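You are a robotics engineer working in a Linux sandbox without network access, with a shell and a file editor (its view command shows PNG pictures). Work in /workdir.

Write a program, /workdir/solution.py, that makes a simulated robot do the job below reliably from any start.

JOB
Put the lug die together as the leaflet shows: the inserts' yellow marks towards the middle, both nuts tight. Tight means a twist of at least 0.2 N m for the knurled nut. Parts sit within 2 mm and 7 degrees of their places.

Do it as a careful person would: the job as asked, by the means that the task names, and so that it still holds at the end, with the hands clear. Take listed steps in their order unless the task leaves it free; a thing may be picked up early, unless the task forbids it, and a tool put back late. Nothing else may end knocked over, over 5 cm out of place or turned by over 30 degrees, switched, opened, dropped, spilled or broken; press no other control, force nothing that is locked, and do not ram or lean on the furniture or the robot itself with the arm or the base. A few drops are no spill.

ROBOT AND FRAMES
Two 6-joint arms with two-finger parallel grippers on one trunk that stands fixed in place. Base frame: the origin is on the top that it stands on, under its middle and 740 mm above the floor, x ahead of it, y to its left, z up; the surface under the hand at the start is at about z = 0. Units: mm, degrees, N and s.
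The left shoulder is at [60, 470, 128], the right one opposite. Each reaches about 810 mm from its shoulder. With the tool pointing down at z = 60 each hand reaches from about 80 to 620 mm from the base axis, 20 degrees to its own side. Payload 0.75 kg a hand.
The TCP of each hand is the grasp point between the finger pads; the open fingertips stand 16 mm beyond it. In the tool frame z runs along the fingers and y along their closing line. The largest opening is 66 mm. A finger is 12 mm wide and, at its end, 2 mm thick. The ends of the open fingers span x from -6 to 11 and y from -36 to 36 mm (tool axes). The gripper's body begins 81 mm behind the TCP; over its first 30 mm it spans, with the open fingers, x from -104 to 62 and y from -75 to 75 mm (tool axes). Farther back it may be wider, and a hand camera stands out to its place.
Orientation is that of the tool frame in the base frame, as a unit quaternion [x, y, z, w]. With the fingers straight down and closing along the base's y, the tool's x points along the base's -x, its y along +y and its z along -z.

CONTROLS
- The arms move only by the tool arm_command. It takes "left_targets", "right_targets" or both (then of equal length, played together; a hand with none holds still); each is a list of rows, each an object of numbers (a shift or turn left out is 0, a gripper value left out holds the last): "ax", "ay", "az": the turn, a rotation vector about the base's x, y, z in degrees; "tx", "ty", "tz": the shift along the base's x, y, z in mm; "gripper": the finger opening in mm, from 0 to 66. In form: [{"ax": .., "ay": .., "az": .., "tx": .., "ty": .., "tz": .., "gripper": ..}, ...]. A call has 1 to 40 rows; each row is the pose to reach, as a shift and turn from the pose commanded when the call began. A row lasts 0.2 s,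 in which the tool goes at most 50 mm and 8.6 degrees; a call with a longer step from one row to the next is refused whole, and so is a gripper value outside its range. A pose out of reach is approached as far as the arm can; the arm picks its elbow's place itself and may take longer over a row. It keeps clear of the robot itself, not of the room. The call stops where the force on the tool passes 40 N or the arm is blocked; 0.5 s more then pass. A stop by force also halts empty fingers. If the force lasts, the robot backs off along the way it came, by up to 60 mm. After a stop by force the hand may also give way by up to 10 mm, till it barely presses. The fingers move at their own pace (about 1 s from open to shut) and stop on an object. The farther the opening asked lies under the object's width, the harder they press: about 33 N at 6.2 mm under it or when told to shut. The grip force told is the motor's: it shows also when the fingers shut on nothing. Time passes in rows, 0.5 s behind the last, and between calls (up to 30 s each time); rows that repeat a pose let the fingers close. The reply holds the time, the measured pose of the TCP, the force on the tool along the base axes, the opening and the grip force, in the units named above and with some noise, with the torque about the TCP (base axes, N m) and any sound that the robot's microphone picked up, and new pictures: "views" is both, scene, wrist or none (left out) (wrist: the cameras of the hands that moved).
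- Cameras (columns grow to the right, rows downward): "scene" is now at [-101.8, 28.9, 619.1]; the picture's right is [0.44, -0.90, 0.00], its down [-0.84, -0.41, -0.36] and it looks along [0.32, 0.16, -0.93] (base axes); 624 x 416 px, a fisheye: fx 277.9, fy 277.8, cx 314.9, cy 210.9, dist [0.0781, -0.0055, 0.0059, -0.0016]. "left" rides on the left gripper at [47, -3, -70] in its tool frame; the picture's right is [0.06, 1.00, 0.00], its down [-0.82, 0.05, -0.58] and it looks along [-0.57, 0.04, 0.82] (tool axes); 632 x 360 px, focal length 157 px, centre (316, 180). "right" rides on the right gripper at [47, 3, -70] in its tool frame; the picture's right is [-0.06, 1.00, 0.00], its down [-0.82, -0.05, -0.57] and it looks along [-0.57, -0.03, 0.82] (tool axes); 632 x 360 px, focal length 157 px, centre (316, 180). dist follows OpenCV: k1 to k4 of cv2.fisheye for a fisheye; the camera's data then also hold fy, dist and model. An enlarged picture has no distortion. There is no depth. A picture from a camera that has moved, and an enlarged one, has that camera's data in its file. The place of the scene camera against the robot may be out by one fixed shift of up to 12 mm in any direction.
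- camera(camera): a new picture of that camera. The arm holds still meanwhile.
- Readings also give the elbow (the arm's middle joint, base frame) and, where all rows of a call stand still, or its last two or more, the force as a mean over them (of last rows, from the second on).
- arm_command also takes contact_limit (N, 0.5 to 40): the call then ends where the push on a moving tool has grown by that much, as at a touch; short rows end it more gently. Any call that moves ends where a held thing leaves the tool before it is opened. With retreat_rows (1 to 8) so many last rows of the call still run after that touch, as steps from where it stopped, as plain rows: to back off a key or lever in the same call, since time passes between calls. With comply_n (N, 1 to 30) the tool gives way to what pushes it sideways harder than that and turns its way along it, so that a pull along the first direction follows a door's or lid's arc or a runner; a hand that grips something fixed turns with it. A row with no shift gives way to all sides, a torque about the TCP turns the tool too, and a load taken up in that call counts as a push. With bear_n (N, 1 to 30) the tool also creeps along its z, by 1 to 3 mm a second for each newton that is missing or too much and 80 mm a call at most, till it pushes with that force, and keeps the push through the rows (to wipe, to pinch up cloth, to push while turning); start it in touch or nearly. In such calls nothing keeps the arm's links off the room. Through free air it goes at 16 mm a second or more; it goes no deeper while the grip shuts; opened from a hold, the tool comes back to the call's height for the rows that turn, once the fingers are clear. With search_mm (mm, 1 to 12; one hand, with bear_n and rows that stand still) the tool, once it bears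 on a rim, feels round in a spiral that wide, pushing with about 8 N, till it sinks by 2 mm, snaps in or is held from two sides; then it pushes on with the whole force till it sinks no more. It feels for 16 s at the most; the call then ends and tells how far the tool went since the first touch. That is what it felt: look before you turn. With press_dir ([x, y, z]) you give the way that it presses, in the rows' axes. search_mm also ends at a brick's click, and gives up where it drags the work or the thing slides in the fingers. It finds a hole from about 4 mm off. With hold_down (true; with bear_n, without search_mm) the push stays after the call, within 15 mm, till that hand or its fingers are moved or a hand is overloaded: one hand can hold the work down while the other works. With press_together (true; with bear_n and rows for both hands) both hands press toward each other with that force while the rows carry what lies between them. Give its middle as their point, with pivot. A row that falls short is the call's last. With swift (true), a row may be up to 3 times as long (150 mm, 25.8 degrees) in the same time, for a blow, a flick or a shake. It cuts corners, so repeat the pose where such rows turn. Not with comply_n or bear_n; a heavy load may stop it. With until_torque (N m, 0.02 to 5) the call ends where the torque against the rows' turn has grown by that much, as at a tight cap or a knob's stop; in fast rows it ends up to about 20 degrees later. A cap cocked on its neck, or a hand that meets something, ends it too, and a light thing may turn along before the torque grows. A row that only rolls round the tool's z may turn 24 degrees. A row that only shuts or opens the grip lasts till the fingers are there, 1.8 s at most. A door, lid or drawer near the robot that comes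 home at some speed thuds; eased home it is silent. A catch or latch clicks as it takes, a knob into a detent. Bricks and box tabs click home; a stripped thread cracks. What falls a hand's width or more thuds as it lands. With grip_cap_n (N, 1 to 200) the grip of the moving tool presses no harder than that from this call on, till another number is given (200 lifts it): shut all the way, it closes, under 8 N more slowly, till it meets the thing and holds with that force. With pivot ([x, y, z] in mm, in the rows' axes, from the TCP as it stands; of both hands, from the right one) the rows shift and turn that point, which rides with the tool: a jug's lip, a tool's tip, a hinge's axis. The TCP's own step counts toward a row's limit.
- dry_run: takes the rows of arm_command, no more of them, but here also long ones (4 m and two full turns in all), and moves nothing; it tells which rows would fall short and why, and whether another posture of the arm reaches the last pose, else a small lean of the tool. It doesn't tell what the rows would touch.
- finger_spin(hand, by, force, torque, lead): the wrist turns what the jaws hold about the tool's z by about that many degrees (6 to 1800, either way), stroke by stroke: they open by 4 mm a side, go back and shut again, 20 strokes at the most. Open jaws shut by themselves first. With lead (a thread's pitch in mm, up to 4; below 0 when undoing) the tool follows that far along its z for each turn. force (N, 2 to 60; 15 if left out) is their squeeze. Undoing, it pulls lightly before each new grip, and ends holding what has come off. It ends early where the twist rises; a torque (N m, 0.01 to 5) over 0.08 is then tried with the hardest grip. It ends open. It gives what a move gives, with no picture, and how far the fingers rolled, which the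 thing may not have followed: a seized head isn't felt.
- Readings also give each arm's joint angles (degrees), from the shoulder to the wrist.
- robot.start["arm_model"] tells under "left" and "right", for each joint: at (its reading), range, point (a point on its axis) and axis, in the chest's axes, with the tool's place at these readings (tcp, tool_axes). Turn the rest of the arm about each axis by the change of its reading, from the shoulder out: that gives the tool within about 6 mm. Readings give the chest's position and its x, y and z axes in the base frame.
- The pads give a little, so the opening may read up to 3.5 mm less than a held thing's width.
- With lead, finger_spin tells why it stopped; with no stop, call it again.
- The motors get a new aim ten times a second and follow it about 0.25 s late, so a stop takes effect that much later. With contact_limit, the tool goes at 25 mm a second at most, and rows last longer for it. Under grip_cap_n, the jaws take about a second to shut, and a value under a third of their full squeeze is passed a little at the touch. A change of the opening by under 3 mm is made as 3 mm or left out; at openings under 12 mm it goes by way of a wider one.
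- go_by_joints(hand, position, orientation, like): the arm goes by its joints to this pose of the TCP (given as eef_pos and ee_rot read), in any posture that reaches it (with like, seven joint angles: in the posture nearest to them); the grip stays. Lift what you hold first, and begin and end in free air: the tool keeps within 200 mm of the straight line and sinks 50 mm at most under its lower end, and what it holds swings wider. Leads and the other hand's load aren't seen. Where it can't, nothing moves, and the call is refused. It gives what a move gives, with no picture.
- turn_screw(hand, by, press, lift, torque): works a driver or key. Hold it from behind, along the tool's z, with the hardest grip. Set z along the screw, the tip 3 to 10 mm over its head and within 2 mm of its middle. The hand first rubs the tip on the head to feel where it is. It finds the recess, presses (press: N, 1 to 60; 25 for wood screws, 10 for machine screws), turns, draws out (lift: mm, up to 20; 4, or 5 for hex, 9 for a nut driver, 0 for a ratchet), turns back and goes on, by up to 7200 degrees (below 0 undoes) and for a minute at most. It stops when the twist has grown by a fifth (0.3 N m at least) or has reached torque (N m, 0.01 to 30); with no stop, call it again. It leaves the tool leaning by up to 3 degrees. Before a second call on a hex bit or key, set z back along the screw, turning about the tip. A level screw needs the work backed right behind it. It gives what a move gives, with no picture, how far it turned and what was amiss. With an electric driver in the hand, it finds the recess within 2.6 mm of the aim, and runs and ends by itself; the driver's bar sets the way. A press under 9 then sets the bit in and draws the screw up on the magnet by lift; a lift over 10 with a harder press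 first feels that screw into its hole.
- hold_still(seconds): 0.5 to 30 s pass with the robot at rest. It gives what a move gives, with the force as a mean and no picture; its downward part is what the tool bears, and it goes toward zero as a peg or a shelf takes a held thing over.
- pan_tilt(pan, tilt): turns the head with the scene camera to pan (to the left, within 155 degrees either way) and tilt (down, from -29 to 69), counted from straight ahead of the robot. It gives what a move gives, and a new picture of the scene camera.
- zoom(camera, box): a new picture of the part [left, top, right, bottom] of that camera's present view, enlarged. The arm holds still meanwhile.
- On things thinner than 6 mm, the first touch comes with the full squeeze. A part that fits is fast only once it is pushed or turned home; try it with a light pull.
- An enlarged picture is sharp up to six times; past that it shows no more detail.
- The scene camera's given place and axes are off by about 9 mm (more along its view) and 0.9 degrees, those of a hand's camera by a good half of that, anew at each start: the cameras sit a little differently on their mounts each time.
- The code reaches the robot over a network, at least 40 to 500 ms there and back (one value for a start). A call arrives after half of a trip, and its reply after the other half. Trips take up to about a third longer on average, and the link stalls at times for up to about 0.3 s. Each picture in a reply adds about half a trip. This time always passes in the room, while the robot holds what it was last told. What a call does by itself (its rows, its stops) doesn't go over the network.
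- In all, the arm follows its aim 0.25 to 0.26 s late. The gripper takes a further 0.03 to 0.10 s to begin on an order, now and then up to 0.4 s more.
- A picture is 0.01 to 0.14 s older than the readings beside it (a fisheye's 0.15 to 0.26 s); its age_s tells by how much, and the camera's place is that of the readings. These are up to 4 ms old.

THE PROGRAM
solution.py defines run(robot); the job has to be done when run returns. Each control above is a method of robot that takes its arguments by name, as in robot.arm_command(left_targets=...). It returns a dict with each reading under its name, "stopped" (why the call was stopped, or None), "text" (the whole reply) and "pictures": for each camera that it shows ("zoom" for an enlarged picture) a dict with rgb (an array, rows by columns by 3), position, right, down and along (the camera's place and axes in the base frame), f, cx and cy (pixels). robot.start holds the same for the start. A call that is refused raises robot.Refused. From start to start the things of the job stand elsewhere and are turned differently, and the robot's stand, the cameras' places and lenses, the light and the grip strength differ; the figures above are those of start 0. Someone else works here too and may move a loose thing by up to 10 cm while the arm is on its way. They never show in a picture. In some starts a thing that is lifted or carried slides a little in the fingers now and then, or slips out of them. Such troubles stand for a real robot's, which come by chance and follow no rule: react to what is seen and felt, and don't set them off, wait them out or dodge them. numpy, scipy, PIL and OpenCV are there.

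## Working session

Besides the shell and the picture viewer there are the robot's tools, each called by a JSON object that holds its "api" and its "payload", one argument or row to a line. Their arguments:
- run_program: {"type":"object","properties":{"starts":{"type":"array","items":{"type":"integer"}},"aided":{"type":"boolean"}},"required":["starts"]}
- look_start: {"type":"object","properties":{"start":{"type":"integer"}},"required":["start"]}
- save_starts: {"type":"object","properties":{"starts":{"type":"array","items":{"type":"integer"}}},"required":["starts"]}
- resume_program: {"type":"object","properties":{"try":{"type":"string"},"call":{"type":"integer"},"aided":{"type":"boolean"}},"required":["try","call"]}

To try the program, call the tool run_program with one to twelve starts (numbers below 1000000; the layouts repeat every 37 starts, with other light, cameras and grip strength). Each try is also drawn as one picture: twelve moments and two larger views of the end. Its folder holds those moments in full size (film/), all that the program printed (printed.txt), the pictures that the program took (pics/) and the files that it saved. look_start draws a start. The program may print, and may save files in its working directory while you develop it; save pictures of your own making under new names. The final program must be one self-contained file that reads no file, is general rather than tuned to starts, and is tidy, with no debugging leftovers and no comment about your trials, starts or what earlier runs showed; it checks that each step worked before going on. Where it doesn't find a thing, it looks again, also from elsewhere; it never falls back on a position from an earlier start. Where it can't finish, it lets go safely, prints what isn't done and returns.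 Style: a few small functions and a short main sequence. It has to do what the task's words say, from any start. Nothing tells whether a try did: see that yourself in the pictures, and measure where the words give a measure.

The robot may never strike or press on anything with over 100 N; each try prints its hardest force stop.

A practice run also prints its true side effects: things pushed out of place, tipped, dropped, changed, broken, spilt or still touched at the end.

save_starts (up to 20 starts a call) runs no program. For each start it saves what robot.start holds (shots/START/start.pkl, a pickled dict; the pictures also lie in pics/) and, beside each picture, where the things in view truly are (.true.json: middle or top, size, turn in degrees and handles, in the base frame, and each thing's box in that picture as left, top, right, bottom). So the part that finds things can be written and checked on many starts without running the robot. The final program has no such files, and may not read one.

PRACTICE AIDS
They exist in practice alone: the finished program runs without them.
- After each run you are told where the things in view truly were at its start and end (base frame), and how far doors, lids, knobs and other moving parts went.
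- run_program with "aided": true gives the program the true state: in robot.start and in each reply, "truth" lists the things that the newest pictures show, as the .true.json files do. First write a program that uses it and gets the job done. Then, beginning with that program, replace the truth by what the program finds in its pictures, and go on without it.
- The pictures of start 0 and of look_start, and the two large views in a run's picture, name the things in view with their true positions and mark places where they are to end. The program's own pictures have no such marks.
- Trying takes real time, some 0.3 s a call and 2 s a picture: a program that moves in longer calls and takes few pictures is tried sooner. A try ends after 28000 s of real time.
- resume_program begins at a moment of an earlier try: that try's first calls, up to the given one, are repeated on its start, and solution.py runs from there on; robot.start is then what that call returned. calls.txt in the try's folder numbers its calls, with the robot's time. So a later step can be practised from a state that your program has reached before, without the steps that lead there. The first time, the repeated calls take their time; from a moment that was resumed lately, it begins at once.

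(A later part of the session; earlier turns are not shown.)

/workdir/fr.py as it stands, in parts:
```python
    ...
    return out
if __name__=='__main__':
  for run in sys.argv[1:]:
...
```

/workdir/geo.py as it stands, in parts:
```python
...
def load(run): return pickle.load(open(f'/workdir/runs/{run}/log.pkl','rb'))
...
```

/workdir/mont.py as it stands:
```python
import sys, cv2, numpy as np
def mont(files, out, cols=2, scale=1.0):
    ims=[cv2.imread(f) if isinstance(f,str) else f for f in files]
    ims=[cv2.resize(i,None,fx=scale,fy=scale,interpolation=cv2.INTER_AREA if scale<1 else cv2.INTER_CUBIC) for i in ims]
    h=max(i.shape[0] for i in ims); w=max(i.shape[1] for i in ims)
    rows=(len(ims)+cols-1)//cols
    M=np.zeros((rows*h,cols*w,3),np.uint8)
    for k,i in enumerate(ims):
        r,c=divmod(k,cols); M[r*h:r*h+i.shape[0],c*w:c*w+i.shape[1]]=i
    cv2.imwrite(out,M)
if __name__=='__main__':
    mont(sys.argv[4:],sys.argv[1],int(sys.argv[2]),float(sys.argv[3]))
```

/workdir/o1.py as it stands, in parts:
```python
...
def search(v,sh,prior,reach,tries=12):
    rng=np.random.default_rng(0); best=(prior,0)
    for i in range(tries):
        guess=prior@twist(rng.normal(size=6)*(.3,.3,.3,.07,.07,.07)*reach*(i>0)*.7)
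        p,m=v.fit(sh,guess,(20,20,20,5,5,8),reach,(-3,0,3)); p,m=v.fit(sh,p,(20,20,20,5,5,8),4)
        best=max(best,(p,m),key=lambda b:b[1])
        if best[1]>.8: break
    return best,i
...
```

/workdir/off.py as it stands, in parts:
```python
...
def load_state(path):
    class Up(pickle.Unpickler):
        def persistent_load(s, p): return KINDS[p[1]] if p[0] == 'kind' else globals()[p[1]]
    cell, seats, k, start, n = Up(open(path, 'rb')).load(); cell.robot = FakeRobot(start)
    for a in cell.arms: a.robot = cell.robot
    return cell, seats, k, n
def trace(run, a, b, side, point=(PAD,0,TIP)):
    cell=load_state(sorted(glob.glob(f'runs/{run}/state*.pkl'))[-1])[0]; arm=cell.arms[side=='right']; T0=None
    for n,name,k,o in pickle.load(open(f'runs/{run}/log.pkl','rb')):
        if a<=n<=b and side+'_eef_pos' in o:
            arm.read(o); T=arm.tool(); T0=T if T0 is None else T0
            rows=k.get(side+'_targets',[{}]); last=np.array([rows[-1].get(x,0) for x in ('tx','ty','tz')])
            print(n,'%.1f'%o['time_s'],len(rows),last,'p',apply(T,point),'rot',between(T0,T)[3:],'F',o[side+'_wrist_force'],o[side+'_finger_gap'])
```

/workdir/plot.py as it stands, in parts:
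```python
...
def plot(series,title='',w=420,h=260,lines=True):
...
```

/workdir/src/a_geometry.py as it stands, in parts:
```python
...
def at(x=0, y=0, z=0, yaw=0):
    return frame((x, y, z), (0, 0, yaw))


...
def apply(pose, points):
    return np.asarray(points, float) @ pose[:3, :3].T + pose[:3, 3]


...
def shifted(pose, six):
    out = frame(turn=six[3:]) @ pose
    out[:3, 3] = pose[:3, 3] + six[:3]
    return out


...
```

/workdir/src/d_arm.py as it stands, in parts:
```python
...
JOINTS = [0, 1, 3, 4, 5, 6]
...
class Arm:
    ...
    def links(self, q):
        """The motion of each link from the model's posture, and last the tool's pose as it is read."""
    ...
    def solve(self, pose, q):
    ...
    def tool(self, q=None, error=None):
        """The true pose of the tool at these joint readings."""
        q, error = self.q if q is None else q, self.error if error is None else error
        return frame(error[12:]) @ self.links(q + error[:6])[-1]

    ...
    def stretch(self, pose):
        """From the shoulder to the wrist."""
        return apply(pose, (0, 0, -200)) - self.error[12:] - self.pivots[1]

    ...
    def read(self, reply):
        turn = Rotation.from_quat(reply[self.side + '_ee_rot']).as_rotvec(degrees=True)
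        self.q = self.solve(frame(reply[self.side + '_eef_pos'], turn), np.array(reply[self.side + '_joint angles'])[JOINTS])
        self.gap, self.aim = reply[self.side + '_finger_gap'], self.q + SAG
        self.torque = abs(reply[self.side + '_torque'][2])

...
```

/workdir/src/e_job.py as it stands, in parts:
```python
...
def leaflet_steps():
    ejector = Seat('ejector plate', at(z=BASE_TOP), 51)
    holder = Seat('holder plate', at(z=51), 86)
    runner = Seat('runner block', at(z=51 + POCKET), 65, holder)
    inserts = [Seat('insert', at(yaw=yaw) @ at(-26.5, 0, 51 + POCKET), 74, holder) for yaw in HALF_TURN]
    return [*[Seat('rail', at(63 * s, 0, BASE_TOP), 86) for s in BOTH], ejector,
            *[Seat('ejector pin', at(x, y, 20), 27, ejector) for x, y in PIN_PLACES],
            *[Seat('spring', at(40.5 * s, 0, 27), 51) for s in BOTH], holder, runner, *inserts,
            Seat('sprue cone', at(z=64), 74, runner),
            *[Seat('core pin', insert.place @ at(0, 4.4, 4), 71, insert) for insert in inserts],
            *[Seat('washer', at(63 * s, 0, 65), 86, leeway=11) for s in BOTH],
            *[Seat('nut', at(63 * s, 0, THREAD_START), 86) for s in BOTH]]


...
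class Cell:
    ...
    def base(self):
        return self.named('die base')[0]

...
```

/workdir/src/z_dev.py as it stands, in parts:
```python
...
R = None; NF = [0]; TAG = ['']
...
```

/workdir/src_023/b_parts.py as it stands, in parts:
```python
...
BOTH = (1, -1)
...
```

View /workdir/runs/024_start2/film.png

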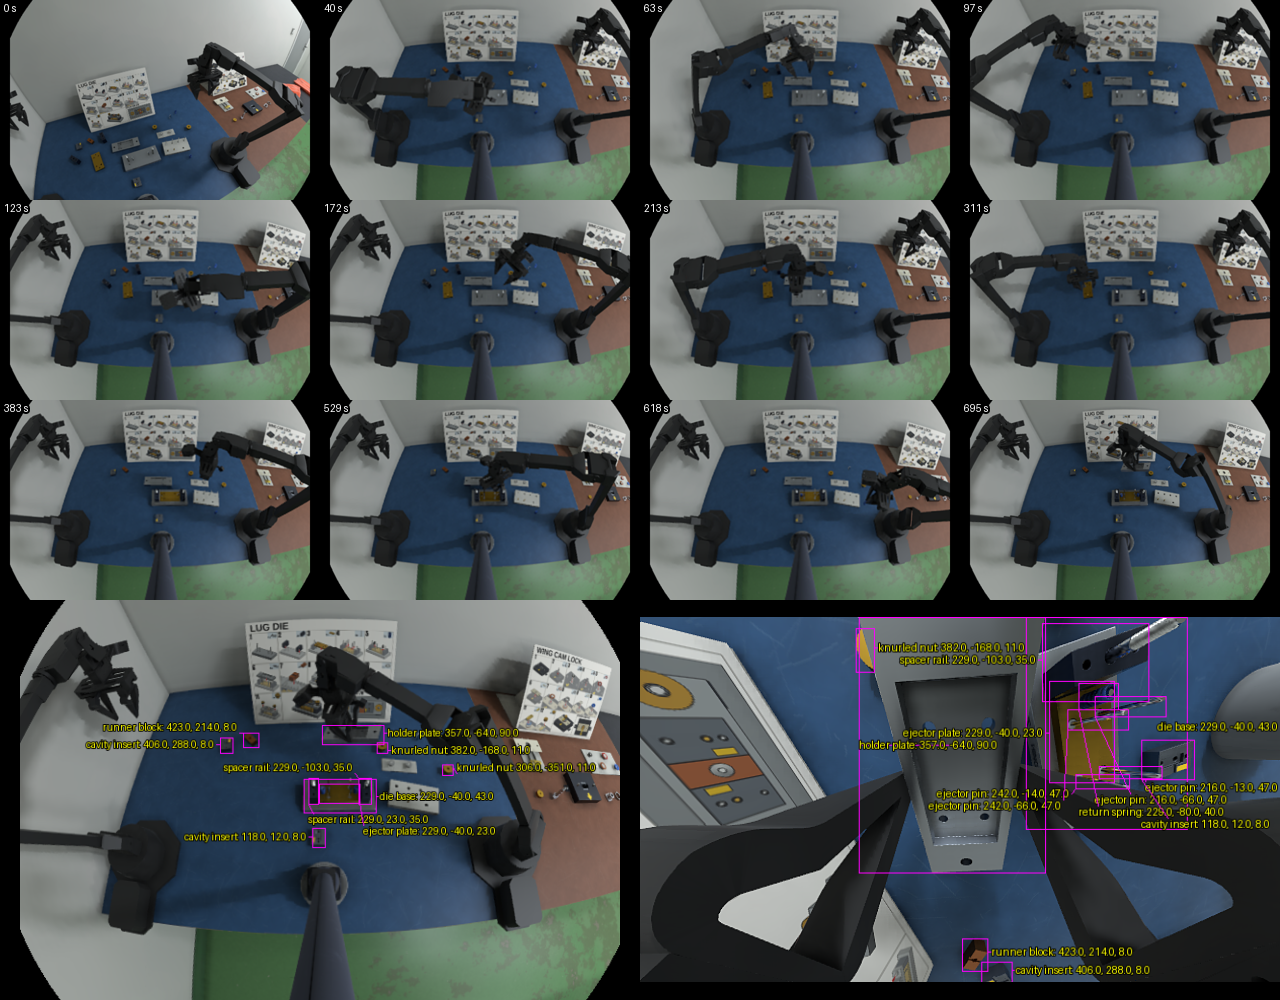

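```bash
cd /workdir && python3 - <<'E'
from off import *
def show(run,a,b,side):
    for n,name,k,o in pickle.load(open(f'runs/{run}/log.pkl','rb')):
        if a<=n<=b and side+'_eef_pos' in o:
            rows=k.get(side+'_targets',[{}]); R=np.array([[r.get(x,0) for x in ('tx','ty','tz','ax','ay','az')] for r in rows])
            print(n,'%.1f'%o['time_s'],len(rows),'r3',R[min(2,len(R)-1)].round(),'end',R[-1].round(),'p',o[side+'_eef_pos'],'F',o[side+'_wrist_force'],np.round(o[side+'_joint angles'])[JOINTS],bool(o['stopped']))
show('024_start2',428,439,'right'); show('024_start9',404,412,'right'); show('024_start9',404,412,'left')
E
for s in 0 3 8 9; do echo "--- $s"; awk '/STEP 9/{p=1} /STEP 10/{p=0} p' runs/024_start$s/dev.txt | grep -v "SURVEY\|settle 1" | cut -c1-130 | head -17; done
```

```text
428 669.4 3 r3 [ 1.  1.  0.  0. -0.  0.] end [ 1.  1.  0.  0. -0.  0.] p [328.5, 28.5, 20.9] F [4.6, 9.6, 0.6] [ 62.  49.  53.  -0.  76. -24.] False
429 670.6 3 r3 [-1. -1. -3. -0.  0.  0.] end [-1. -1. -3. -0.  0.  0.] p [327.0, 27.8, 16.5] F [-0.3, -0.5, -0.7] [ 62.  49.  54.  -0.  76. -24.] False
430 671.7 3 r3 [ 1. -0.  1.  0. -0.  0.] end [ 1. -0.  1.  0. -0.  0.] p [327.6, 27.1, 17.1] F [3.5, 5.1, -0.7] [ 62.  49.  54.  -0.  76. -24.] False
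431 673.6 3 r3 [0. 0. 0. 0. 0. 0.] end [0. 0. 0. 0. 0. 0.] p [327.7, 27.1, 17.1] F [4.5, 7.8, -0.3] [ 62.  49.  54.  -0.  76. -24.] False
432 675.4 5 r3 [ 0.  0. 46.  1. -0. -0.] end [-0. -1. 36. -0. -0. -0.] p [326.7, 24.7, 37.4] F [-4.6, -8.4, -10.4] [ 62.  48.  50.  -0.  81. -25.] False
433 678.3 10 r3 [-0. -0. 51.  1. -0. -0.] end [-2. -3. 94.  0.  0. -0.] p [327.9, 27.9, 151.3] F [0.7, -0.9, -5.2] [ 62.  51.  23.  -0. 104. -25.] False
434 679.9 26 r3 [-20.   3.   8.   1.  -0.   0.] end [-164.  -55.  -22.    1.    1.    2.] p [316.2, 28.5, 105.8] F [-0.3, -1.0, -4.3] [ 63.  52.  30.  -0. 100. -23.] True
435 681.1 3 r3 [0. 0. 0. 0. 0. 0.] end [0. 0. 0. 0. 0. 0.] p [314.6, 25.3, 87.7] F [5.5, 11.2, -5.6] [ 63.  52.  34.  -0.  99. -23.] False
436 682.3 3 r3 [ -1.  -3. -18.  -2.   1.  -0.] end [ -1.  -3. -18.  -2.   1.  -0.] p [312.7, 21.4, 72.2] F [-5.1, -11.1, -11.3] [ 63.  52.  36.  -0.  97. -23.] False
437 684.0 6 r3 [-4. -9. 53.  1. -0. -0.] end [ -6. -12.  58.   0.   0.  -0.] p [308.6, 14.5, 131.0] F [9.3, 19.9, -2.3] [ 63.  51.  27.  -0. 108. -23.] False
438 685.2 26 r3 [ 48. -55.  41.   1.  -1. -11.] end [  13. -467.  123.    5.   -7.  -88.] p [327.7, -3.8, 113.8] F [-13.2, -19.2, -11.0] [ 60.  52.  30.  -1. 107. -22.] True
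439 686.4 3 r3 [0. 0. 0. 0. 0. 0.] end [0. 0. 0. 0. 0. 0.] p [326.1, -2.2, 112.6] F [-11.2, -19.5, -10.8] [ 61.  52.  30.  -1. 107. -22.] False
404 745.1 3 r3 [ 1.  1. -0. -0. -0.  0.] end [ 1.  1. -0. -0. -0.  0.] p [350.8, -25.4, 16.6] F [3.0, 4.2, 1.8] [ 56.  44.  64.   1.  74. -18.] False
405 746.4 3 r3 [ 0.  0.  3.  0. -0.  0.] end [ 0.  0.  3.  0. -0.  0.] p [350.6, -25.2, 17.1] F [1.3, 2.2, -0.7] [ 56.  44.  64.   1.  74. -18.] False
406 747.8 3 r3 [ 0.  0.  2.  0. -0.  0.] end [ 0.  0.  2.  0. -0.  0.] p [350.2, -26.0, 18.4] F [-1.8, -3.3, -1.4] [ 56.  44.  63.   1.  75. -18.] False
407 749.1 3 r3 [ 1.  1.  1.  0. -0. -0.] end [ 1.  1.  1.  0. -0. -0.] p [352.1, -24.3, 17.9] F [2.5, 3.6, -0.8] [ 56.  43.  63.   1.  74. -18.] False
408 750.4 3 r3 [-1. -1.  1. -0.  0.  0.] end [-1. -1.  1. -0.  0.  0.] p [351.1, -24.9, 17.7] F [9.8, 13.0, -1.3] [ 56.  43.  64.   1.  74. -18.] False
409 751.8 3 r3 [-0. -0. -1.  0.  0.  0.] end [-0. -0. -1.  0.  0.  0.] p [350.6, -25.6, 16.9] F [4.7, 5.9, -1.8] [ 56.  43.  64.   1.  74. -18.] False
410 753.1 3 r3 [ 0.  1. -0.  0. -0.  0.] end [ 0.  1. -0.  0. -0.  0.] p [350.9, -25.1, 17.2] F [4.2, 4.8, -0.6] [ 56.  43.  64.   1.  74. -18.] False
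411 754.4 3 r3 [ 0.  0. -1.  0.  0.  0.] end [ 0.  0. -1.  0.  0.  0.] p [350.8, -24.7, 16.5] F [2.3, 4.8, -1.6] [ 56.  43.  64.   1.  74. -18.] False
412 756.4 3 r3 [0. 0. 0. 0. 0. 0.] end [0. 0. 0. 0. 0. 0.] p [351.1, -24.7, 16.6] F [0.7, 0.8, 0.6] [ 56.  43.  64.   1.  74. -18.] False
404 745.1 1 r3 [0 0 0 0 0 0] end [0 0 0 0 0 0] p [320.6, 457.9, 258.8] F [0.1, 0.0, -0.2] [  6. -17. 102.  -4.  97.   9.] False
405 746.4 1 r3 [0 0 0 0 0 0] end [0 0 0 0 0 0] p [320.6, 457.9, 258.8] F [1.0, 0.1, -0.3] [  6. -17. 102.  -4.  97.   9.] False
406 747.8 1 r3 [0 0 0 0 0 0] end [0 0 0 0 0 0] p [320.6, 457.9, 258.8] F [-0.3, -0.4, 0.5] [  6. -17. 102.  -4.  97.   9.] False
407 749.1 1 r3 [0 0 0 0 0 0] end [0 0 0 0 0 0] p [320.6, 457.9, 258.8] F [0.1, 0.0, -1.2] [  6. -17. 102.  -4.  97.   9.] False
408 750.4 1 r3 [0 0 0 0 0 0] end [0 0 0 0 0 0] p [320.6, 457.9, 258.8] F [-0.5, -0.9, -0.1] [  6. -17. 102.  -4.  97.   9.] False
409 751.8 1 r3 [0 0 0 0 0 0] end [0 0 0 0 0 0] p [320.6, 457.9, 258.8] F [-0.8, -0.4, 0.3] [  6. -17. 102.  -4.  97.   9.] False
410 753.1 1 r3 [0 0 0 0 0 0] end [0 0 0 0 0 0] p [320.6, 457.9, 258.8] F [0.4, 0.3, 0.3] [  6. -17. 102.  -4.  97.   9.] False
411 754.4 1 r3 [0 0 0 0 0 0] end [0 0 0 0 0 0] p [320.6, 457.9, 258.8] F [-0.5, -0.4, 0.0] [  6. -17. 102.  -4.  97.   9.] False
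412 756.4 1 r3 [0 0 0 0 0 0] end [0 0 0 0 0 0] p [320.6, 457.9, 258.8] F [-0.8, -0.3, 0.2] [  6. -17. 102.  -4.  97.   9.] False
--- 0
[421] ===== STEP 9 holder plate real 1071 robot 1029 sim 842.3
[421] PICK right holder plate [401.9  -90.46 111.95] lean 0 q [ 46.  39.  71.   3.  72. -60.]
[425]   fit 112 locate met 0.91 n 433 f 253 [ 0.18 -0.41 -0.19  0.01 -0.05 -0.19]
[435]   settle 0.7 in 4 [-0.58 -0.45  0.55 -0.15  0.09  0.05]
[436]   grip 0 -> 53.8
[437] PUT holder plate [ 0.  0. 51.] turn 0
[441]   hold 113 met 0.89 best 0.96  [-0.12 -0.04  0.03  0.01 -0.49 -0.02] gap 53.8
[442]   fit 114 locate met 0.66 n 341 f 533 [-0.93  0.46 -0.11  0.28  0.35 -0.24]
[449]   settle 0.45 in 6 [-0.02 -1.09 -0.21 -0.27  0.02  0.04]
[455]   sink 20.67 in 6 [ 0.61  1.04 20.67  1.47 -0.71  0.2 ] F [-0.2, -2.2, 6.4]
[456]   feel 20.63 [-0.52  0.91 20.63  1.34 -1.67 -0.4 ] 921.5  ['ch: [-1.2, 0.2, 0.0]']
[461]   hold 115 met 0.90 best 0.97  [-0.06  0.01 -0.01  0.04 -1.28  0.59] gap 53.8
[462]   fit 116 locate met 0.71 n 364 f 548 [ 0.72 -0.19 -0.02  0.13  0.07  0.16]
[469]   settle 0.45 in 6 [-0.19 -0.12  0.45 -0.09  0.07 -0.04]
[471]   sink 35.37 in 2 [ 1.45  2.05 35.37  0.62 -0.34 -0.07] F [1.8, 6.1, 3.4]
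[472]   feel 26.65 [ 0.19  0.41 26.65  0.52 -0.24  0.43] 963.6  it sank and bears again, or is held from two sides; the com [': [-
[476]   sink 18.54 in 4 [ 0.25 -0.07 18.54  0.69 -0.22 -0.04] F [-1.8, -7.2, 15.4]
--- 3
[435] ===== STEP 9 holder plate real 1087 robot 1039 sim 836.7
[435] PICK right holder plate [254.48   9.12  80.13] lean 0 q [ 70.  41.  68.  -5.  70. -14.]
[439]   fit 130 locate met 0.81 n 421 f 244 [ 0.52 -0.43  0.06 -0.02  0.02 -0.03]
[446]   settle 0.7 in 4 [ 0.41 -0.42 -1.58  0.03 -0.19 -0.04]
[447]   grip 0 -> 53.7
[448] PUT holder plate [ 0.  0. 51.] turn 0
[452]   hold 131 met 0.81 best 0.89  [-0.57  0.1  -0.06  0.01 -0.18  0.02] gap 53.7
[453]   fit 132 locate met 0.77 n 330 f 483 [-0.87 -0.05 -0.05 -0.34 -0.12  0.21]
[460]   settle 0.45 in 6 [-0.91  0.38  2.95  0.32  0.01 -0.03]
[466]   sink 19.53 in 6 [-0.29  0.81 19.53  0.82 -0.03  0.24] F [-3.2, -2.7, 4.4]
[467]   feel 18.72 [-0.37  1.01 18.72  1.95 -0.36  0.45] 901.0  [': [-0.9, -0.4, -0.7]']
[472]   hold 133 met 0.78 best 0.84  [ 0.08  0.01  0.18 -0.01 -1.39 -0.17] gap 53.7
[473]   fit 134 locate met 0.78 n 351 f 509 [-0.02  0.02  0.46 -0.23  0.1   0.3 ]
[477]   settle 0.45 in 3 [ 0.2   0.21  0.13  0.09 -0.14  0.05]
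[483]   sink 18.68 in 6 [-0.19  0.7  18.68  1.14 -0.25  0.04] F [1.0, 6.9, 0.0]
[484]   feel 17.56 [-0.64  0.74 17.56  1.94 -0.25 -0.2 ] 940.6  [': [-0.1, -0.3, -0.8]']
[489]   hold 135 met 0.79 best 0.88  [ 0.07  0.01  0.22 -0.   -1.27 -0.  ] gap 53.7
--- 8
[507] ===== STEP 9 holder plate real 1226 robot 1169 sim 935.2
[507] PICK right holder plate [267.61 -42.28  85.08] lean 0 q [ 65.  30.  87.   2.  58. -22.]
[514]   fit 156 locate met 0.90 n 469 f 253 [ 0.66 -0.45 -0.07  0.01  0.03  0.04]
[520]   settle 0.7 in 4 [-0.16  0.06  0.5  -0.07  0.02 -0.08]
[521]   grip 0 -> 53.8
[522] PUT holder plate [ 0.  0. 51.] turn 0
[526]   hold 157 met 0.83 best 0.91  [-0.05 -0.06 -0.    0.01 -0.08  0.06] gap 53.8
[527]   fit 158 locate met 0.80 n 393 f 542 [ 0.8   0.11  0.29 -0.1   0.07  0.11]
[534]   settle 0.45 in 6 [ 0.12  1.05  1.75  0.55 -0.26 -0.2 ]
[537]   sink 34.14 in 3 [ 1.1   1.53 34.14  0.84 -0.02  0.01] F [0.1, 1.8, 7.9]
[538]   feel 12.10 [ 0.25  0.3  12.1   2.5   0.54  0.17] 995.4  it sank and bears again, or is held from two sides; the com [' [-0
[540]   sink 10.70 in 2 [ 0.21  0.1  10.7   0.32  0.05  0.02] F [0.9, -1.9, 9.1]
[541]   feel 10.10 [-0.18  0.33 10.1   0.52  0.51 -0.43] 1014.9  ['h: [-0.2, 0.1, -0.6]']
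[542]   !! arm_command stopped in row 5 (right hand): the held thing left the tool; the commanded pose is now the measured one []
[542] TROUBLE fill Trouble the right arm was stopped: stopped in row 5 (right hand): the held thing left the tool; the commanded p
[542] RECOVER
[543]   grip 0 -> 0.0
--- 9
[397] ===== STEP 9 holder plate real 902 robot 857 sim 731.5
[397] PICK right holder plate [349.23 -24.74  69.93] lean 0 q [ 57.  44.  64.   1.  74. -17.]
[401]   fit 132 locate met 0.94 n 398 f 258 [-0.33 -0.63  0.86  0.   -0.03  0.07]
[411]   settle 0.7 in 3 [-0.22  0.41  0.1   0.12 -0.04 -0.04]
[412]   grip 0 -> 53.7
[413] PUT holder plate [ 0.  0. 51.] turn 0
[417]   hold 133 met 0.86 best 0.93  [ 0.28 -0.3   0.    0.   -0.17  0.07] gap 53.7
[418]   fit 134 locate met 0.56 n 299 f 422 [-0.3   1.37  0.75 -0.22  0.3  -0.13]
[425]   settle 0.45 in 6 [-1.17  0.88  0.32  0.11  0.12  0.19]
[434]   sink 0.92 in 9 [ 1.15  0.26  0.92  0.9  -0.35 -0.1 ] F [1.3, 5.3, -1.1]
[436]   grip 64.0 -> 63.8
[437] CHECK
[438]   fit 135 locate met 0.65 n 572 f 372 [ 0.55 -0.54 -0.04  0.09 -0.04  0.15]
[438]   fit 136 locate_guest met 0.67 n 291 f 372 [ 0.06 -0.29  0.67  0.05 -0.91 -0.41]
```

```bash
cd /workdir && cat > tr.py <<'E'
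from off import *
import re
NAMES={'rail':'spacer rail','spring':'return spring','insert':'cavity insert','nut':'knurled nut'}
def truths(run):
    return {n:o['truth'] for n,name,k,o in pickle.load(open(f'runs/{run}/log.pkl','rb')) if o.get('truth')}
def things(t):
    if isinstance(t,dict): t=t.get('things',t)
    return t
def seated(run):
    T=truths(run); L=open(f'runs/{run}/dev.txt').read().split('\n'); seats=leaflet_steps(); seats+=seats[-2:]; base=None; out=[]
    for i,l in enumerate(L):
        m=re.search(r'STEP (\d+)',l)
        if m: k=int(m[1]); feels=0; aims=0
        feels_=('  feel' in l); 
        if feels_: feels+=1
        if '  hold' in l: aims+=1
        if 'CHECK' in l:
            g=next((x for x in L[i:i+5] if 'locate_guest' in x),None)
            if not g: continue
            n=int(g[1:g.index(']')]); th=things(T.get(n,[]))
            b=[t for m in sorted(T) if m<=n for t in things(T[m]) if t['name']=='die base'][-1]
            B=at(*b['centre'][:2],0,b['yaw']); s=seats[k]; best=None
            for flip in (0,180):
                pass
            c=[(t,apply(inv(B),t['centre'])) for t in th if t['name']==NAMES.get(s.name,s.name)]
            c=[(min(norm(p[:2]-f*s.place[:2,3]) for f in BOTH),t,p) for t,p in c]
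            c=[x for x in c if x[0]<14]
            out.append((k,s.name,aims,feels,[(round(d,1),t['centre'][2],t['tilt']) for d,t,p in c],g[g.index('met'):]))
    return out
if __name__=='__main__':
    for run in sys.argv[2:]:
        for r in seated(run):
            if re.search(sys.argv[1],r[1]): print(run[4:],*r)
E
python3 tr.py "ejector pin" 024_start{0,1,2,3,8,12} | sed 's/np.float64//g; s/ejector pin//' | cut -c1-150
```

```text
start0 3  1 0 [((1.1), 47.0, 0)] met 0.85 n 76 f 395 [ 0.11 -0.28  0.15  0.17  0.18  0.  ]
start0 4  1 0 [((1.0), 47.0, 0)] met 0.80 n 76 f 471 [ 0.04 -0.34  0.14  0.2  -0.06  0.  ]
start0 5  1 0 [((1.0), 47.0, 0), ((1.3), 47.0, 0)] met 0.90 n 76 f 503 [ 0.58  0.1   0.28 -0.1   0.55 -0.  ]
start0 6  1 1 [((1.1), 47.0, 0), ((1.2), 47.0, 0)] met 0.62 n 76 f 441 [ 0.3  -0.29  0.11  0.21  0.3   0.  ]
start1 3  1 0 [((1.0), 47.0, 0)] met 0.80 n 76 f 456 [-0.78  0.19  0.05 -0.17 -0.32  0.  ]
start1 4  2 2 [((8.7), 47.0, 23)] met 0.52 n 76 f 438 [-0.99  0.13  0.04  0.2  -0.18 -0.  ]
start1 5  1 1 [((1.3), 47.0, 0)] met 0.84 n 76 f 491 [ 0.3  -0.3   0.2   0.06  0.28 -0.  ]
start2 3  1 0 [((0.5), 47.0, 0)] met 0.84 n 76 f 367 [ 0.25  0.18  0.12  0.17 -0.05  0.  ]
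start2 4  1 0 [((0.5), 47.0, 0)] met 0.86 n 76 f 456 [-0.13  0.02  0.05 -0.11 -0.22 -0.  ]
start2 5  1 0 [((0.5), 47.0, 0), ((0.5), 47.0, 0)] met 0.88 n 76 f 523 [ 0.56 -0.29  0.28 -0.28  0.29 -0.  ]
start2 6  1 0 [((0.5), 47.0, 0), ((0.5), 47.0, 0)] met 0.73 n 76 f 448 [ 0.79 -0.23  0.11  0.29  0.36  0.  ]
start3 3  1 0 [((1.0), 47.0, 0)] met 0.69 n 76 f 362 [ 0.23 -0.15  0.2   0.01  0.36 -0.  ]
start3 4  1 1 [((5.5), 47.0, 13)] met 0.43 n 74 f 390 [ 0.32 -0.11 -0.    0.08  0.24 -0.  ]
start3 5  1 1 [((5.5), 47.0, 13), ((1.1), 47.0, 0)] met 0.73 n 74 f 470 [ 0.14 -0.06 -0.04 -0.53 -0.28  0.  ]
start3 6  1 1 [((1.0), 47.0, 0), ((1.5), 47.0, 0)] met 0.84 n 74 f 428 [ 0.22 -0.23 -0.03  0.5  -0.48  0.  ]
start8 3  1 0 [((0.8), 47.0, 0)] met 0.78 n 76 f 401 [-0.   -0.65  0.22 -0.19  0.63 -0.  ]
start8 4  1 0 [((1.0), 47.0, 0)] met 0.86 n 76 f 415 [ 0.36  0.16  0.12 -0.28 -0.    0.  ]
start8 5  1 1 [((1.5), 47.0, 0), ((0.2), 47.0, 0)] met 0.82 n 74 f 518 [ 0.02 -0.03 -0.01  0.2   0.15  0.  ]
start8 6  1 0 [((0.7), 47.0, 1), ((0.7), 47.0, 0)] met 0.75 n 76 f 496 [ 0.3  -0.36  0.18  0.04  0.66 -0.  ]
start12 3  1 0 [((0.8), 47.0, 0)] met 0.71 n 76 f 350 [ 0.27 -0.13  0.22  0.05  0.35 -0.  ]
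start12 4  1 0 [((0.6), 47.0, 0)] met 0.92 n 76 f 439 [-0.68 -0.15  0.09  0.05 -0.49  0.  ]
start12 5  1 0 [((0.6), 47.0, 0), ((0.5), 47.0, 0)] met 0.92 n 76 f 456 [ 0.19  0.19  0.35 -0.12  0.44 -0.  ]
start12 6  1 1 [((0.8), 47.0, 0), ((5.0), 47.0, 12)] met 0.60 n 74 f 382 [ 0.27  0.   -0.04  0.02 -0.    0.  ]
```

```bash
cd /workdir && python3 tr.py "ejector pin" 024_start{5,6,7,9,10,19} | sed 's/np.float64//g; s/ejector pin//' | cut -c1-75 | awk '$3>1||$4>0' ; step(){ awk "/STEP $2 /{p=1} /STEP $(($2+1)) /{p=0} p" runs/$1/dev.txt | grep -v "SURVEY\|settle 1" | cut -c1-${3:-140}; }; step 024_start3 4; step 024_start12 6; step 024_start1 4 | head -40
```

```text
start5 3  1 1 [((4.6), 47.0, 10)] met 0.63 n 74 f 390 [ 0.23  0.09 -0.08 -0
start7 3  2 1 [((1.5), 47.0, 0)] met 0.90 n 76 f 514 [-0.97  0.41  0.16 -0.
start9 4  1 1 [((1.3), 47.0, 0)] met 0.94 n 74 f 426 [ 0.46 -0.62 -0.06  0.
start9 6  1 1 [((0.9), 47.0, 0), ((1.3), 47.0, 0)] met 0.76 n 76 f 409 [ 0.
start10 4  1 1 [((0.9), 47.0, 0)] met 0.89 n 74 f 483 [-0.22 -0.09 -0.06 -0
start19 6  1 1 [((6.5), 46.0, 16), ((0.9), 47.0, 0)] met 0.65 n 76 f 412 [-
[271] ===== STEP 4 ejector pin real 558 robot 518 sim 502.5
[271] PICK right ejector pin [ 159.71 -246.7    68.05] lean 0 q [ 68.  -7. 137.  -5.  50.  -4.]
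[275]   fit 99 locate met 0.86 n 431 f 483 [ 1.39 -0.12  0.73  0.15 -0.19 -0.87]
[275]   fit 100 locate_guest met 0.83 n 74 f 483 [-0.01 -0.01  0.    0.02 -0.02 -0.  ]
[281]   settle 0.7 in 4 [ 0.02  0.23  0.08  0.2  -0.09 -0.02]
[282]   grip 0 -> 2.8
[283] PUT ejector pin [ 26.5 -13.   20. ] turn -120
[287]   hold 101 met 0.64 best 0.69  [ 0.32  0.1  -0.18 -0.11 -0.2   0.  ] gap 2.8
[288]   fit 102 locate met 0.82 n 794 f 360 [-0.49 -0.16 -0.29 -0.12  0.18 -0.15]
[288]   fit 103 locate_guest met 0.88 n 269 f 360 [ 0.11 -0.02  0.    0.    0.01 -0.05]
[295]   settle 0.45 in 6 [-0.6   0.05 -0.18  0.03  0.14 -0.06]
[297]   sink 6.68 in 2 [-0.1   0.84  6.68  0.32 -0.06 -0.12] F [-1.2, -12.1, -2.2]
[298]   feel -0.36 [-5.86  4.5  -0.36  1.37 -0.36 -0.17] 568.1  ['h: [-6.8, 2.5, -1.1]']
[300]   grip 14.0 -> 13.8
[301] CHECK
[302]   fit 104 locate met 0.74 n 886 f 390 [-0.12 -0.3  -0.46 -0.26  0.12  0.15]
[302]   fit 105 locate_guest met 0.43 n 74 f 390 [ 0.32 -0.11 -0.    0.08  0.24 -0.  ]
[286] ===== STEP 6 ejector pin real 606 robot 567 sim 540.7
[286] PICK right ejector pin [ 114.08 -248.76   70.37] lean 0 q [ 80. -12. 142.  -3.  48.   4.]
[290]   fit 69 locate met 0.76 n 269 f 681 [ 0.98  0.4   0.07  0.43 -0.11 -0.1 ]
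[290]   fit 70 locate_guest met 0.80 n 74 f 681 [-0.33  0.01  0.02  0.01 -0.27  0.  ]
[293]   settle 0.7 in 1 [ 0.38 -0.42 -0.33  0.09 -0.11 -0.11]
[294]   grip 0 -> 2.7
[295] PUT ejector pin [-26.5 -13.   20. ] turn -60
[299]   hold 71 met 0.65 best 0.66  [ 0.8  -0.25 -0.11  0.09 -0.22 -0.  ] gap 2.7
[300]   fit 72 locate met 0.81 n 867 f 332 [ 0.01 -0.23  0.57 -0.23 -0.24  0.03]
[300]   fit 73 locate_guest met 0.90 n 219 f 332 [ 0.   -0.17 -0.    0.   -0.   -0.14]
[307]   settle 0.45 in 6 [-0.32  0.69  0.1   0.12  0.13 -0.05]
[309]   sink 7.44 in 2 [ 1.12  2.05  7.44  0.55 -0.39  0.04] F [1.4, 5.0, 11.3]
[310]   feel -0.74 [ 6.24  2.91 -0.74  0.66 -1.1   0.08] 586.8  it sank and bears again, or is held from two sides; the com ['ch: [4.6, 0.6,
[312]   grip 14.0 -> 13.8
[313] CHECK
[314]   fit 74 locate met 0.77 n 1067 f 382 [ 0.6   0.22  0.39 -0.3  -0.07 -0.06]
[314]   fit 75 locate_guest met 0.60 n 74 f 382 [ 0.27  0.   -0.04  0.02 -0.    0.  ]
[244] ===== STEP 4 ejector pin real 503 robot 471 sim 462.2
[244] PICK right ejector pin [ 126.29 -132.35   92.91] lean 0 q [ 78.   7. 117.   1.  56. -14.]
[249]   fit 81 locate met 0.79 n 396 f 551 [ 1.05 -0.94  0.49 -0.12  0.07  0.27]
[249]   fit 82 locate_guest met 0.75 n 74 f 551 [-0.08  0.05  0.01 -0.19  0.06  0.  ]
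[252]   settle 0.7 in 1 [-0.52  0.35 -0.58 -0.    0.08  0.16]
[253]   grip 0 -> 2.6
[254] PUT ejector pin [ 26.5 -13.   20. ] turn -120
[259]   hold 83 met 0.71 best 0.76  [ 0.67  0.02 -0.04  0.05 -0.18  0.  ] gap 2.6
[260]   fit 84 locate met 0.72 n 642 f 428 [-0.8  -0.01  0.32  0.02  0.31  0.27]
[260]   fit 85 locate_guest met 0.96 n 191 f 428 [-0.2   0.05 -0.   -0.   -0.    0.04]
[267]   settle 0.45 in 6 [-0.79 -0.43 -8.47 -0.32  0.29 -0.16]
[268]   sink 4.75 in 1 [-0.39  0.18  4.75  0.41 -0.12 -0.14] F [-6.7, -14.6, -2.1]
[269]   feel -0.06 [ 1.35  0.34 -0.06  0.27 -0.2  -0.13] 510.1  it sank and bears again, or is held from two sides; the com ['h: [0.9, -0.4,
[271]   grip 14.0 -> 13.6
[271] TROUBLE fill Trouble a pose is out of reach
[271] RECOVER
[272]   grip 23.6 -> 23.6
[289] PICK right ejector pin [ 144.56 -164.05   93.24] lean 0 q [ 74.   3. 123.   1.  54. -19.]
[293]   fit 86 locate met 0.79 n 409 f 453 [-2.17 -0.18  0.66 -0.31  0.05 -0.07]
[293]   fit 87 locate_guest met 0.71 n 74 f 453 [-0.05  0.01  0.01 -0.14  0.05 -0.  ]
[296]   settle 0.7 in 1 [ 0.1  -0.07 -0.71 -0.13  0.01 -0.05]
[297]   grip 0 -> 2.6
[298] PUT ejector pin [ 26.5 -13.   20. ] turn -120
[303]   hold 88 met 0.74 best 0.74  [ 1.11 -0.23 -0.08 -0.34 -0.46  0.  ] gap 2.6
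[304]   fit 89 locate met 0.76 n 617 f 425 [ 0.02 -0.54 -0.17  0.2  -0.07 -0.04]
[304]   fit 90 locate_guest met 0.89 n 174 f 425 [ 0.08 -0.01  0.01  0.    0.   -0.17]
[311]   settle 0.45 in 6 [-0.66  0.08  1.35 -0.04 -0.09 -0.03]
[313]   sink 7.76 in 2 [ 2.64  2.44  7.76  0.71 -0.39 -0.15] F [0.0, 7.0, 5.7]
[314]   feel 1.08 [-1.6  -0.6   1.08  0.41 -0.67  0.05] 590.8  it sank and bears again, or is held from two sides; the com [': [-4.6, -3.5, 
[316]   grip 14.0 -> 13.4
[317] CHECK
[318]   fit 91 locate met 0.70 n 887 f 438 [ 0.    0.18 -0.63  0.28  0.01  0.07]
[318]   fit 92 locate_guest met 0.52 n 76 f 438 [-0.99  0.13  0.04  0.2  -0.18 -0.  ]
```

```bash
cd /workdir && cat fr.py | head -40; cat plot.py | head -30; python3 - <<'E'
from off import *
trace('024_start1',259,268,'right')
E
```

```text
from off import *
def samples(run):
    cell=load_state(sorted(glob.glob(f'runs/{run}/state*.pkl'))[-1])[0]; L=pickle.load(open(f'runs/{run}/log.pkl','rb')); out=[]
    for arm in cell.arms:
        prev=None; s=np.zeros(6)
        for n,name,k,o in L:
            if arm.side+'_eef_pos' not in o: continue
            rows=k.get(arm.side+'_targets'); q0=arm.q; arm.read(o)
            if rows is None: continue
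            if 'bear_n' in k or prev is None or len(rows)>8: prev=1; s=np.zeros(6); continue
            six=np.array([rows[-1][x] for x in ('tx','ty','tz','ax','ay','az')])
            if norm(six)<1e-6: continue
            g=arm.solve(shifted(arm.links(q0+SAG)[-1],six),q0)-SAG; c=g-q0; moved=arm.q-q0
            out.append((arm.side=='right',q0,c,arm.q-g,s.copy(),arm.tool()[2,3],np.hypot(*arm.stretch(arm.tool())[:2]),abs(o[arm.side+'_wrist_force'][2])))
            s=np.where(np.abs(moved)>.15,np.sign(moved),0)
    return out
if __name__=='__main__':
  for run in sys.argv[1:]:
    S=samples(run)
    for side in (0,1):
        T=[t for t in S if t[0]==side and t[7]<7]
        if len(T)<15: continue
        c,e,s=[np.array([t[i] for t in T]) for i in (2,3,4)]; r=np.array([t[6] for t in T])
        print(run,side,len(T))
        for j in range(6):
            txt=''
            for name,m in (('same',(s[:,j]*c[:,j]>.2)),('rev',(s[:,j]*c[:,j]<-.2))):
                for sg in (1,-1):
                    mm=m&(c[:,j]*sg>0); x=(e[:,j]*np.sign(c[:,j]))[mm]
                    txt+=f' {name}{sg:+d} n{len(x):3d} '+(f'{np.median(x):5.2f}±{x.std():.2f}' if len(x) else ' '*10)
            print('  j',j,txt)
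import numpy as np, cv2
def plot(series,title='',w=420,h=260,lines=True):
    im=np.full((h,w,3),255,np.uint8); X=np.concatenate([np.ravel(s[0]) for s in series]); Y=np.concatenate([np.ravel(s[1]) for s in series])
    x0,x1,y0,y1=X.min(),X.max()+1e-9,Y.min(),Y.max()+1e-9
    f=lambda x,y:(int(40+(x-x0)/(x1-x0)*(w-50)),int(h-20-(y-y0)/(y1-y0)*(h-40)))
    if y0<0<y1: cv2.line(im,f(x0,0),f(x1,0),(200,200,200))
    if x0<0<x1: cv2.line(im,f(0,y0),f(0,y1),(200,200,200))
    for k,(x,y) in enumerate(series):
        c=[(200,0,0),(0,0,220),(0,150,0),(150,0,150),(0,140,200),(90,90,90)][k%6]; P=[f(a,b) for a,b in zip(x,y)]
        for i,p in enumerate(P):
            cv2.circle(im,p,2,c,-1)
            if i and lines: cv2.line(im,P[i-1],p,c,1,cv2.LINE_AA)
    for t,p in ((title,(50,12)),('%.2f'%y1,(0,24)),('%.2f'%y0,(0,h-20)),('%.2f'%x0,(35,h-5)),('%.2f'%x1,(w-50,h-5))): cv2.putText(im,t,p,0,.38,(0,0,0),1,cv2.LINE_AA)
    return im
261 495.9 3 [-2.16 -2.03 -0.09] p [295.44  58.06  54.08] rot [0. 0. 0.] F [-1.5, -3.3, -2.2] 2.6
262 497.3 3 [-0.71  2.33 -1.27] p [294.71  60.48  45.98] rot [ 0.28 -0.31  0.29] F [9.3, 20.6, 1.3] 2.6
263 498.7 3 [-0.01 -0.32  6.77] p [294.47  60.06  50.79] rot [ 0.48 -0.47  0.29] F [10.1, 20.7, 1.4] 2.6
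264 500.1 3 [0.35 0.3  1.98] p [293.71  61.72  58.3 ] rot [ 1.28 -0.55  0.61] F [5.5, 14.3, 1.7] 2.6
265 501.4 3 [ 1.24 -0.89 -5.56] p [294.46  60.46  57.49] rot [ 1.09 -0.38  0.38] F [5.1, 12.4, 2.1] 2.6
266 502.8 3 [ 0.43  0.29 -4.73] p [295.4   61.89  61.91] rot [ 1.45 -0.82  0.37] F [-7.7, -17.6, -3.4] 2.6
267 504.1 3 [-0.31 -0.88 -9.18] p [294.16  60.21  44.28] rot [ 0.45 -0.11  0.17] F [8.2, 17.8, 5.7] 2.6
268 505.5 3 [ 0.66  0.4  -3.98] p [294.38  60.52  48.5 ] rot [ 1.17 -0.53  0.19] F [-6.7, -14.6, -2.1] 2.6
```

```bash
cd /workdir && cat > id1.py <<'E'
from off import *
from plot import plot
def data(run,side):
    cell=load_state(sorted(glob.glob(f'runs/{run}/state*.pkl'))[0])[0]; arm=cell.arms[side=='right']; arm.read(cell.robot.start)
    C=arm.links(arm.q)[-1]; out=[]; seg=0
    for n,name,k,o in pickle.load(open(f'runs/{run}/log.pkl','rb')):
        if side+'_eef_pos' not in o: continue
        q0=arm.q; arm.read(o); rows=k.get(side+'_targets')
        if rows is None: continue
        six=[np.array([r.get(x,0.) for x in ('tx','ty','tz','ax','ay','az')]) for r in rows]
        if o['stopped'] or 'bear_n' in k:
            C=arm.links(arm.q)[-1]; seg+=1; continue
        lead=shifted(C,six[-2]); C=shifted(C,six[-1])
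        try: c=arm.solve(C,arm.q); cl=arm.solve(lead,arm.q)
        except Trouble: continue
        *links,tool=arm.links(arm.q)
        axes=np.array([l[:3,:3]@a for l,a in zip(links,arm.axes)]); lev=tool[:3,3]-[apply(l,p) for l,p in zip(links,arm.pivots)]
        F=np.array(o[side+'_wrist_force']); T=np.array(o[side+'_torque'])
        tau=np.cross(axes,lev)@F/1000+axes@T
        out.append(dict(n=n,seg=seg,q=arm.q,q0=q0,u=c-arm.q,ul=cl-arm.q,tau=tau,rows=len(rows),g=np.cross(axes,lev)[:,2]/1000,st=norm(arm.stretch(arm.tool())),gap=arm.gap,grip=o[side+'_gripper_force']))
    return out
if __name__=='__main__':
    ims=[]
    for run,side in (('024_start2','right'),('024_start9','left'),('024_start6','right')):
        D=[d for d in data(run,side) if d['seg']==0]; print(run,len(D))
        u,tau,g=[np.array([d[k] for d in D]) for k in ('u','tau','g')]
        ims.append(np.hstack([plot([(tau[:,j],u[:,j])],f'{run} u{j} vs tau',lines=False,w=320,h=240) for j in (0,1,2,4)]))
        for j in range(6):
            A=np.c_[tau[:,j],g[:,j],np.ones(len(D))]; x=np.linalg.lstsq(A,u[:,j],rcond=None)[0]; print(j,x,'res %.2f'%(A@x-u[:,j]).std(),'u sd %.2f'%u[:,j].std())
    cv2.imwrite('v/a.png',np.vstack(ims))
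E
python3 id1.py
```

```text
024_start2 229
0 [ 0.01  0.   -0.07] res 0.22 u sd 0.22
1 [-0.15  5.33  1.66] res 0.55 u sd 0.79
2 [-0.05  7.9   2.01] res 0.66 u sd 0.70
3 [ 0.04  2.37 -0.13] res 0.49 u sd 0.49
4 [-0.04 -6.77 -0.34] res 0.53 u sd 0.57
5 [  -1.13 2121.11    0.03] res 0.45 u sd 0.45
024_start9 73
0 [-0.26  0.    0.44] res 0.46 u sd 0.47
1 [-0.19  4.91  1.98] res 0.80 u sd 0.92
2 [ -0.07 -15.13  -4.06] res 0.81 u sd 0.94
3 [-2.27  0.99 -0.8 ] res 0.64 u sd 0.71
4 [ 0.01 22.41 -1.26] res 0.96 u sd 1.02
5 [   -3.87 11530.86     0.74] res 0.65 u sd 0.68
024_start6 198
0 [-0.03  0.    0.03] res 0.18 u sd 0.18
1 [-0.09  4.56  1.4 ] res 0.35 u sd 0.56
2 [-0.05 -2.03 -0.95] res 0.32 u sd 0.33
3 [-0.03  3.3  -0.08] res 0.38 u sd 0.39
4 [-0.07  2.71 -0.09] res 0.36 u sd 0.37
5 [   0.2  5064.5     0.13] res 0.35 u sd 0.36
```

View /workdir/v/a.png

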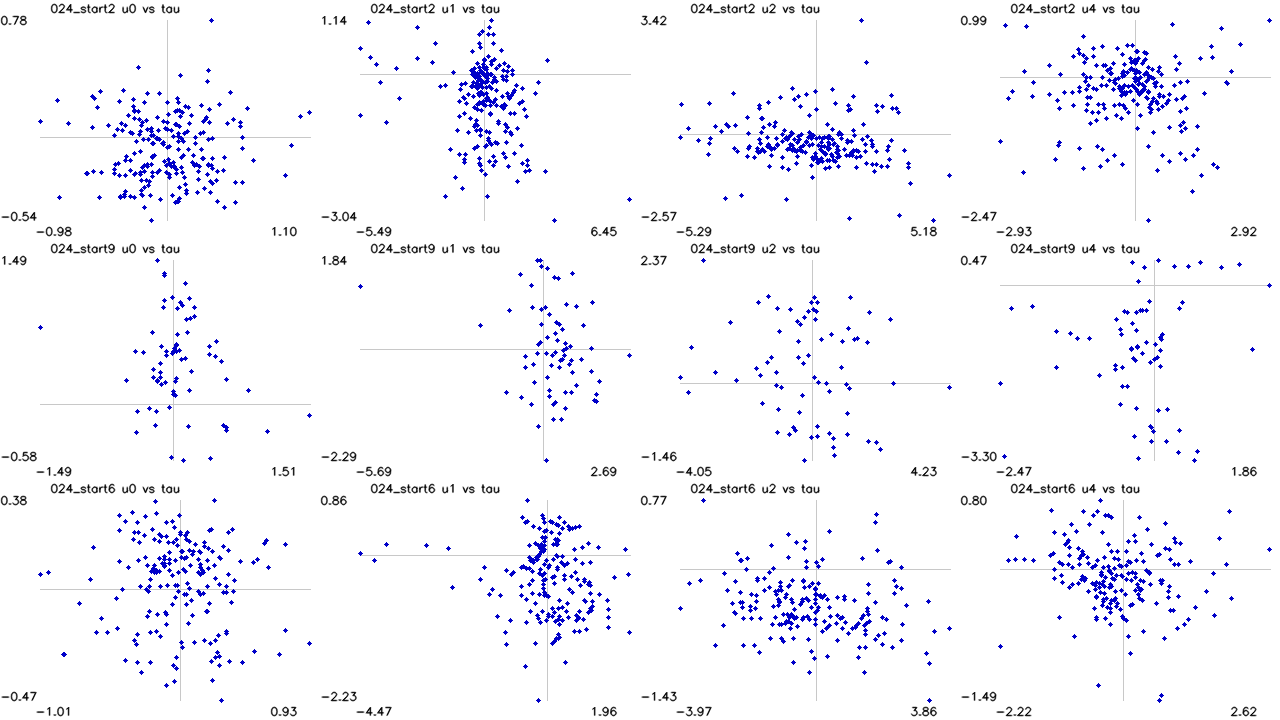

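```bash
cd /workdir && python3 - <<'E'
s=open('id1.py').read()
s=s.replace("out.append(dict(n=n,","Ji=np.linalg.inv(np.r_[np.radians(np.cross(axes,lev)).T,axes.T]); Ji[:,3:]=Ji[:,3:]@tool[:3,:3]\n        out.append(dict(Ji=Ji,n=n,")
s=s[:s.index("if __name__")]+'''
def fitoff(D):
    u,tau,g,Ji,q=[np.array([d[k] for d in D]) for k in ('u','tau','g','Ji','q')]
    def X(j): 
        G=[np.sin(np.radians(q[:,1])),np.sin(np.radians(q[:,1]+q[:,2]+0)),np.cos(np.radians(q[:,1]+q[:,2]))] if j in(1,2) else []
        return np.c_[(tau[:,j],np.ones(len(D)),*G)]
    def res(x):
        v=u+Ji@x; return np.concatenate([v[:,j]-X(j)@np.linalg.lstsq(X(j),v[:,j],rcond=None)[0] for j in range(6)]+[x*.01])
    x=least_squares(res,np.zeros(6),loss='soft_l1',f_scale=.2).x; v=u+Ji@x
    return x,v,tau,[np.linalg.lstsq(X(j),v[:,j],rcond=None)[0] for j in range(6)],res(x)[:-6].reshape(6,-1)
if __name__=='__main__':
    ims=[]
    for run,side in (('024_start2','right'),('024_start2','left'),('024_start6','right')):
        D=[d for d in data(run,side) if d['seg']==0 and d['st']<585]; x,v,tau,co,r=fitoff(D); print(run,len(D),x,'res',r.std(1))
        print(co)
        n=[d['n'] for d in D]
        ims.append(np.hstack([plot([(n,v[:,j])],f'{run} u{j} vs n',lines=False,w=320,h=240) for j in (0,1,2,5)]))
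    cv2.imwrite('v/a.png',np.vstack(ims))
'''
open('id1.py','w').write(s)
E
python3 id1.py
```

```text
024_start2 226 [-1.09  0.17  4.08 -0.25 -0.57  1.59] res [0.15 0.39 0.31 0.19 0.24 0.27]
[array([-0.01,  0.  ]), array([-0.13,  0.6 , -0.74, -1.59,  0.2 ]), array([-0.08, -0.  , -0.  , -0.41, -0.06]), array([-0.38,  0.01]), array([-0.01,  0.06]), array([-1.5 ,  1.56])]
024_start2 58 [-0.74  0.02  5.55 -0.06 -0.96 -3.94] res [0.15 0.43 0.24 0.18 0.24 0.22]
[array([-0.12, -0.04]), array([-0.04,  7.2 , -0.71, -8.14,  2.16]), array([-0.08, -1.19, -0.12,  0.71, -0.48]), array([-0.03, -0.01]), array([ 0.01, -0.  ]), array([0.1 , 3.91])]
024_start6 198 [-0.35 -0.08  3.55 -0.22 -0.57 -2.85] res [0.1  0.32 0.21 0.15 0.21 0.21]
[array([ 0.01, -0.01]), array([-0.07, -0.41, -0.93, -0.37,  0.1 ]), array([-0.07,  0.77,  0.05, -1.13,  0.26]), array([-0.38,  0.05]), array([-0.03,  0.01]), array([-1.71, -2.82])]
```

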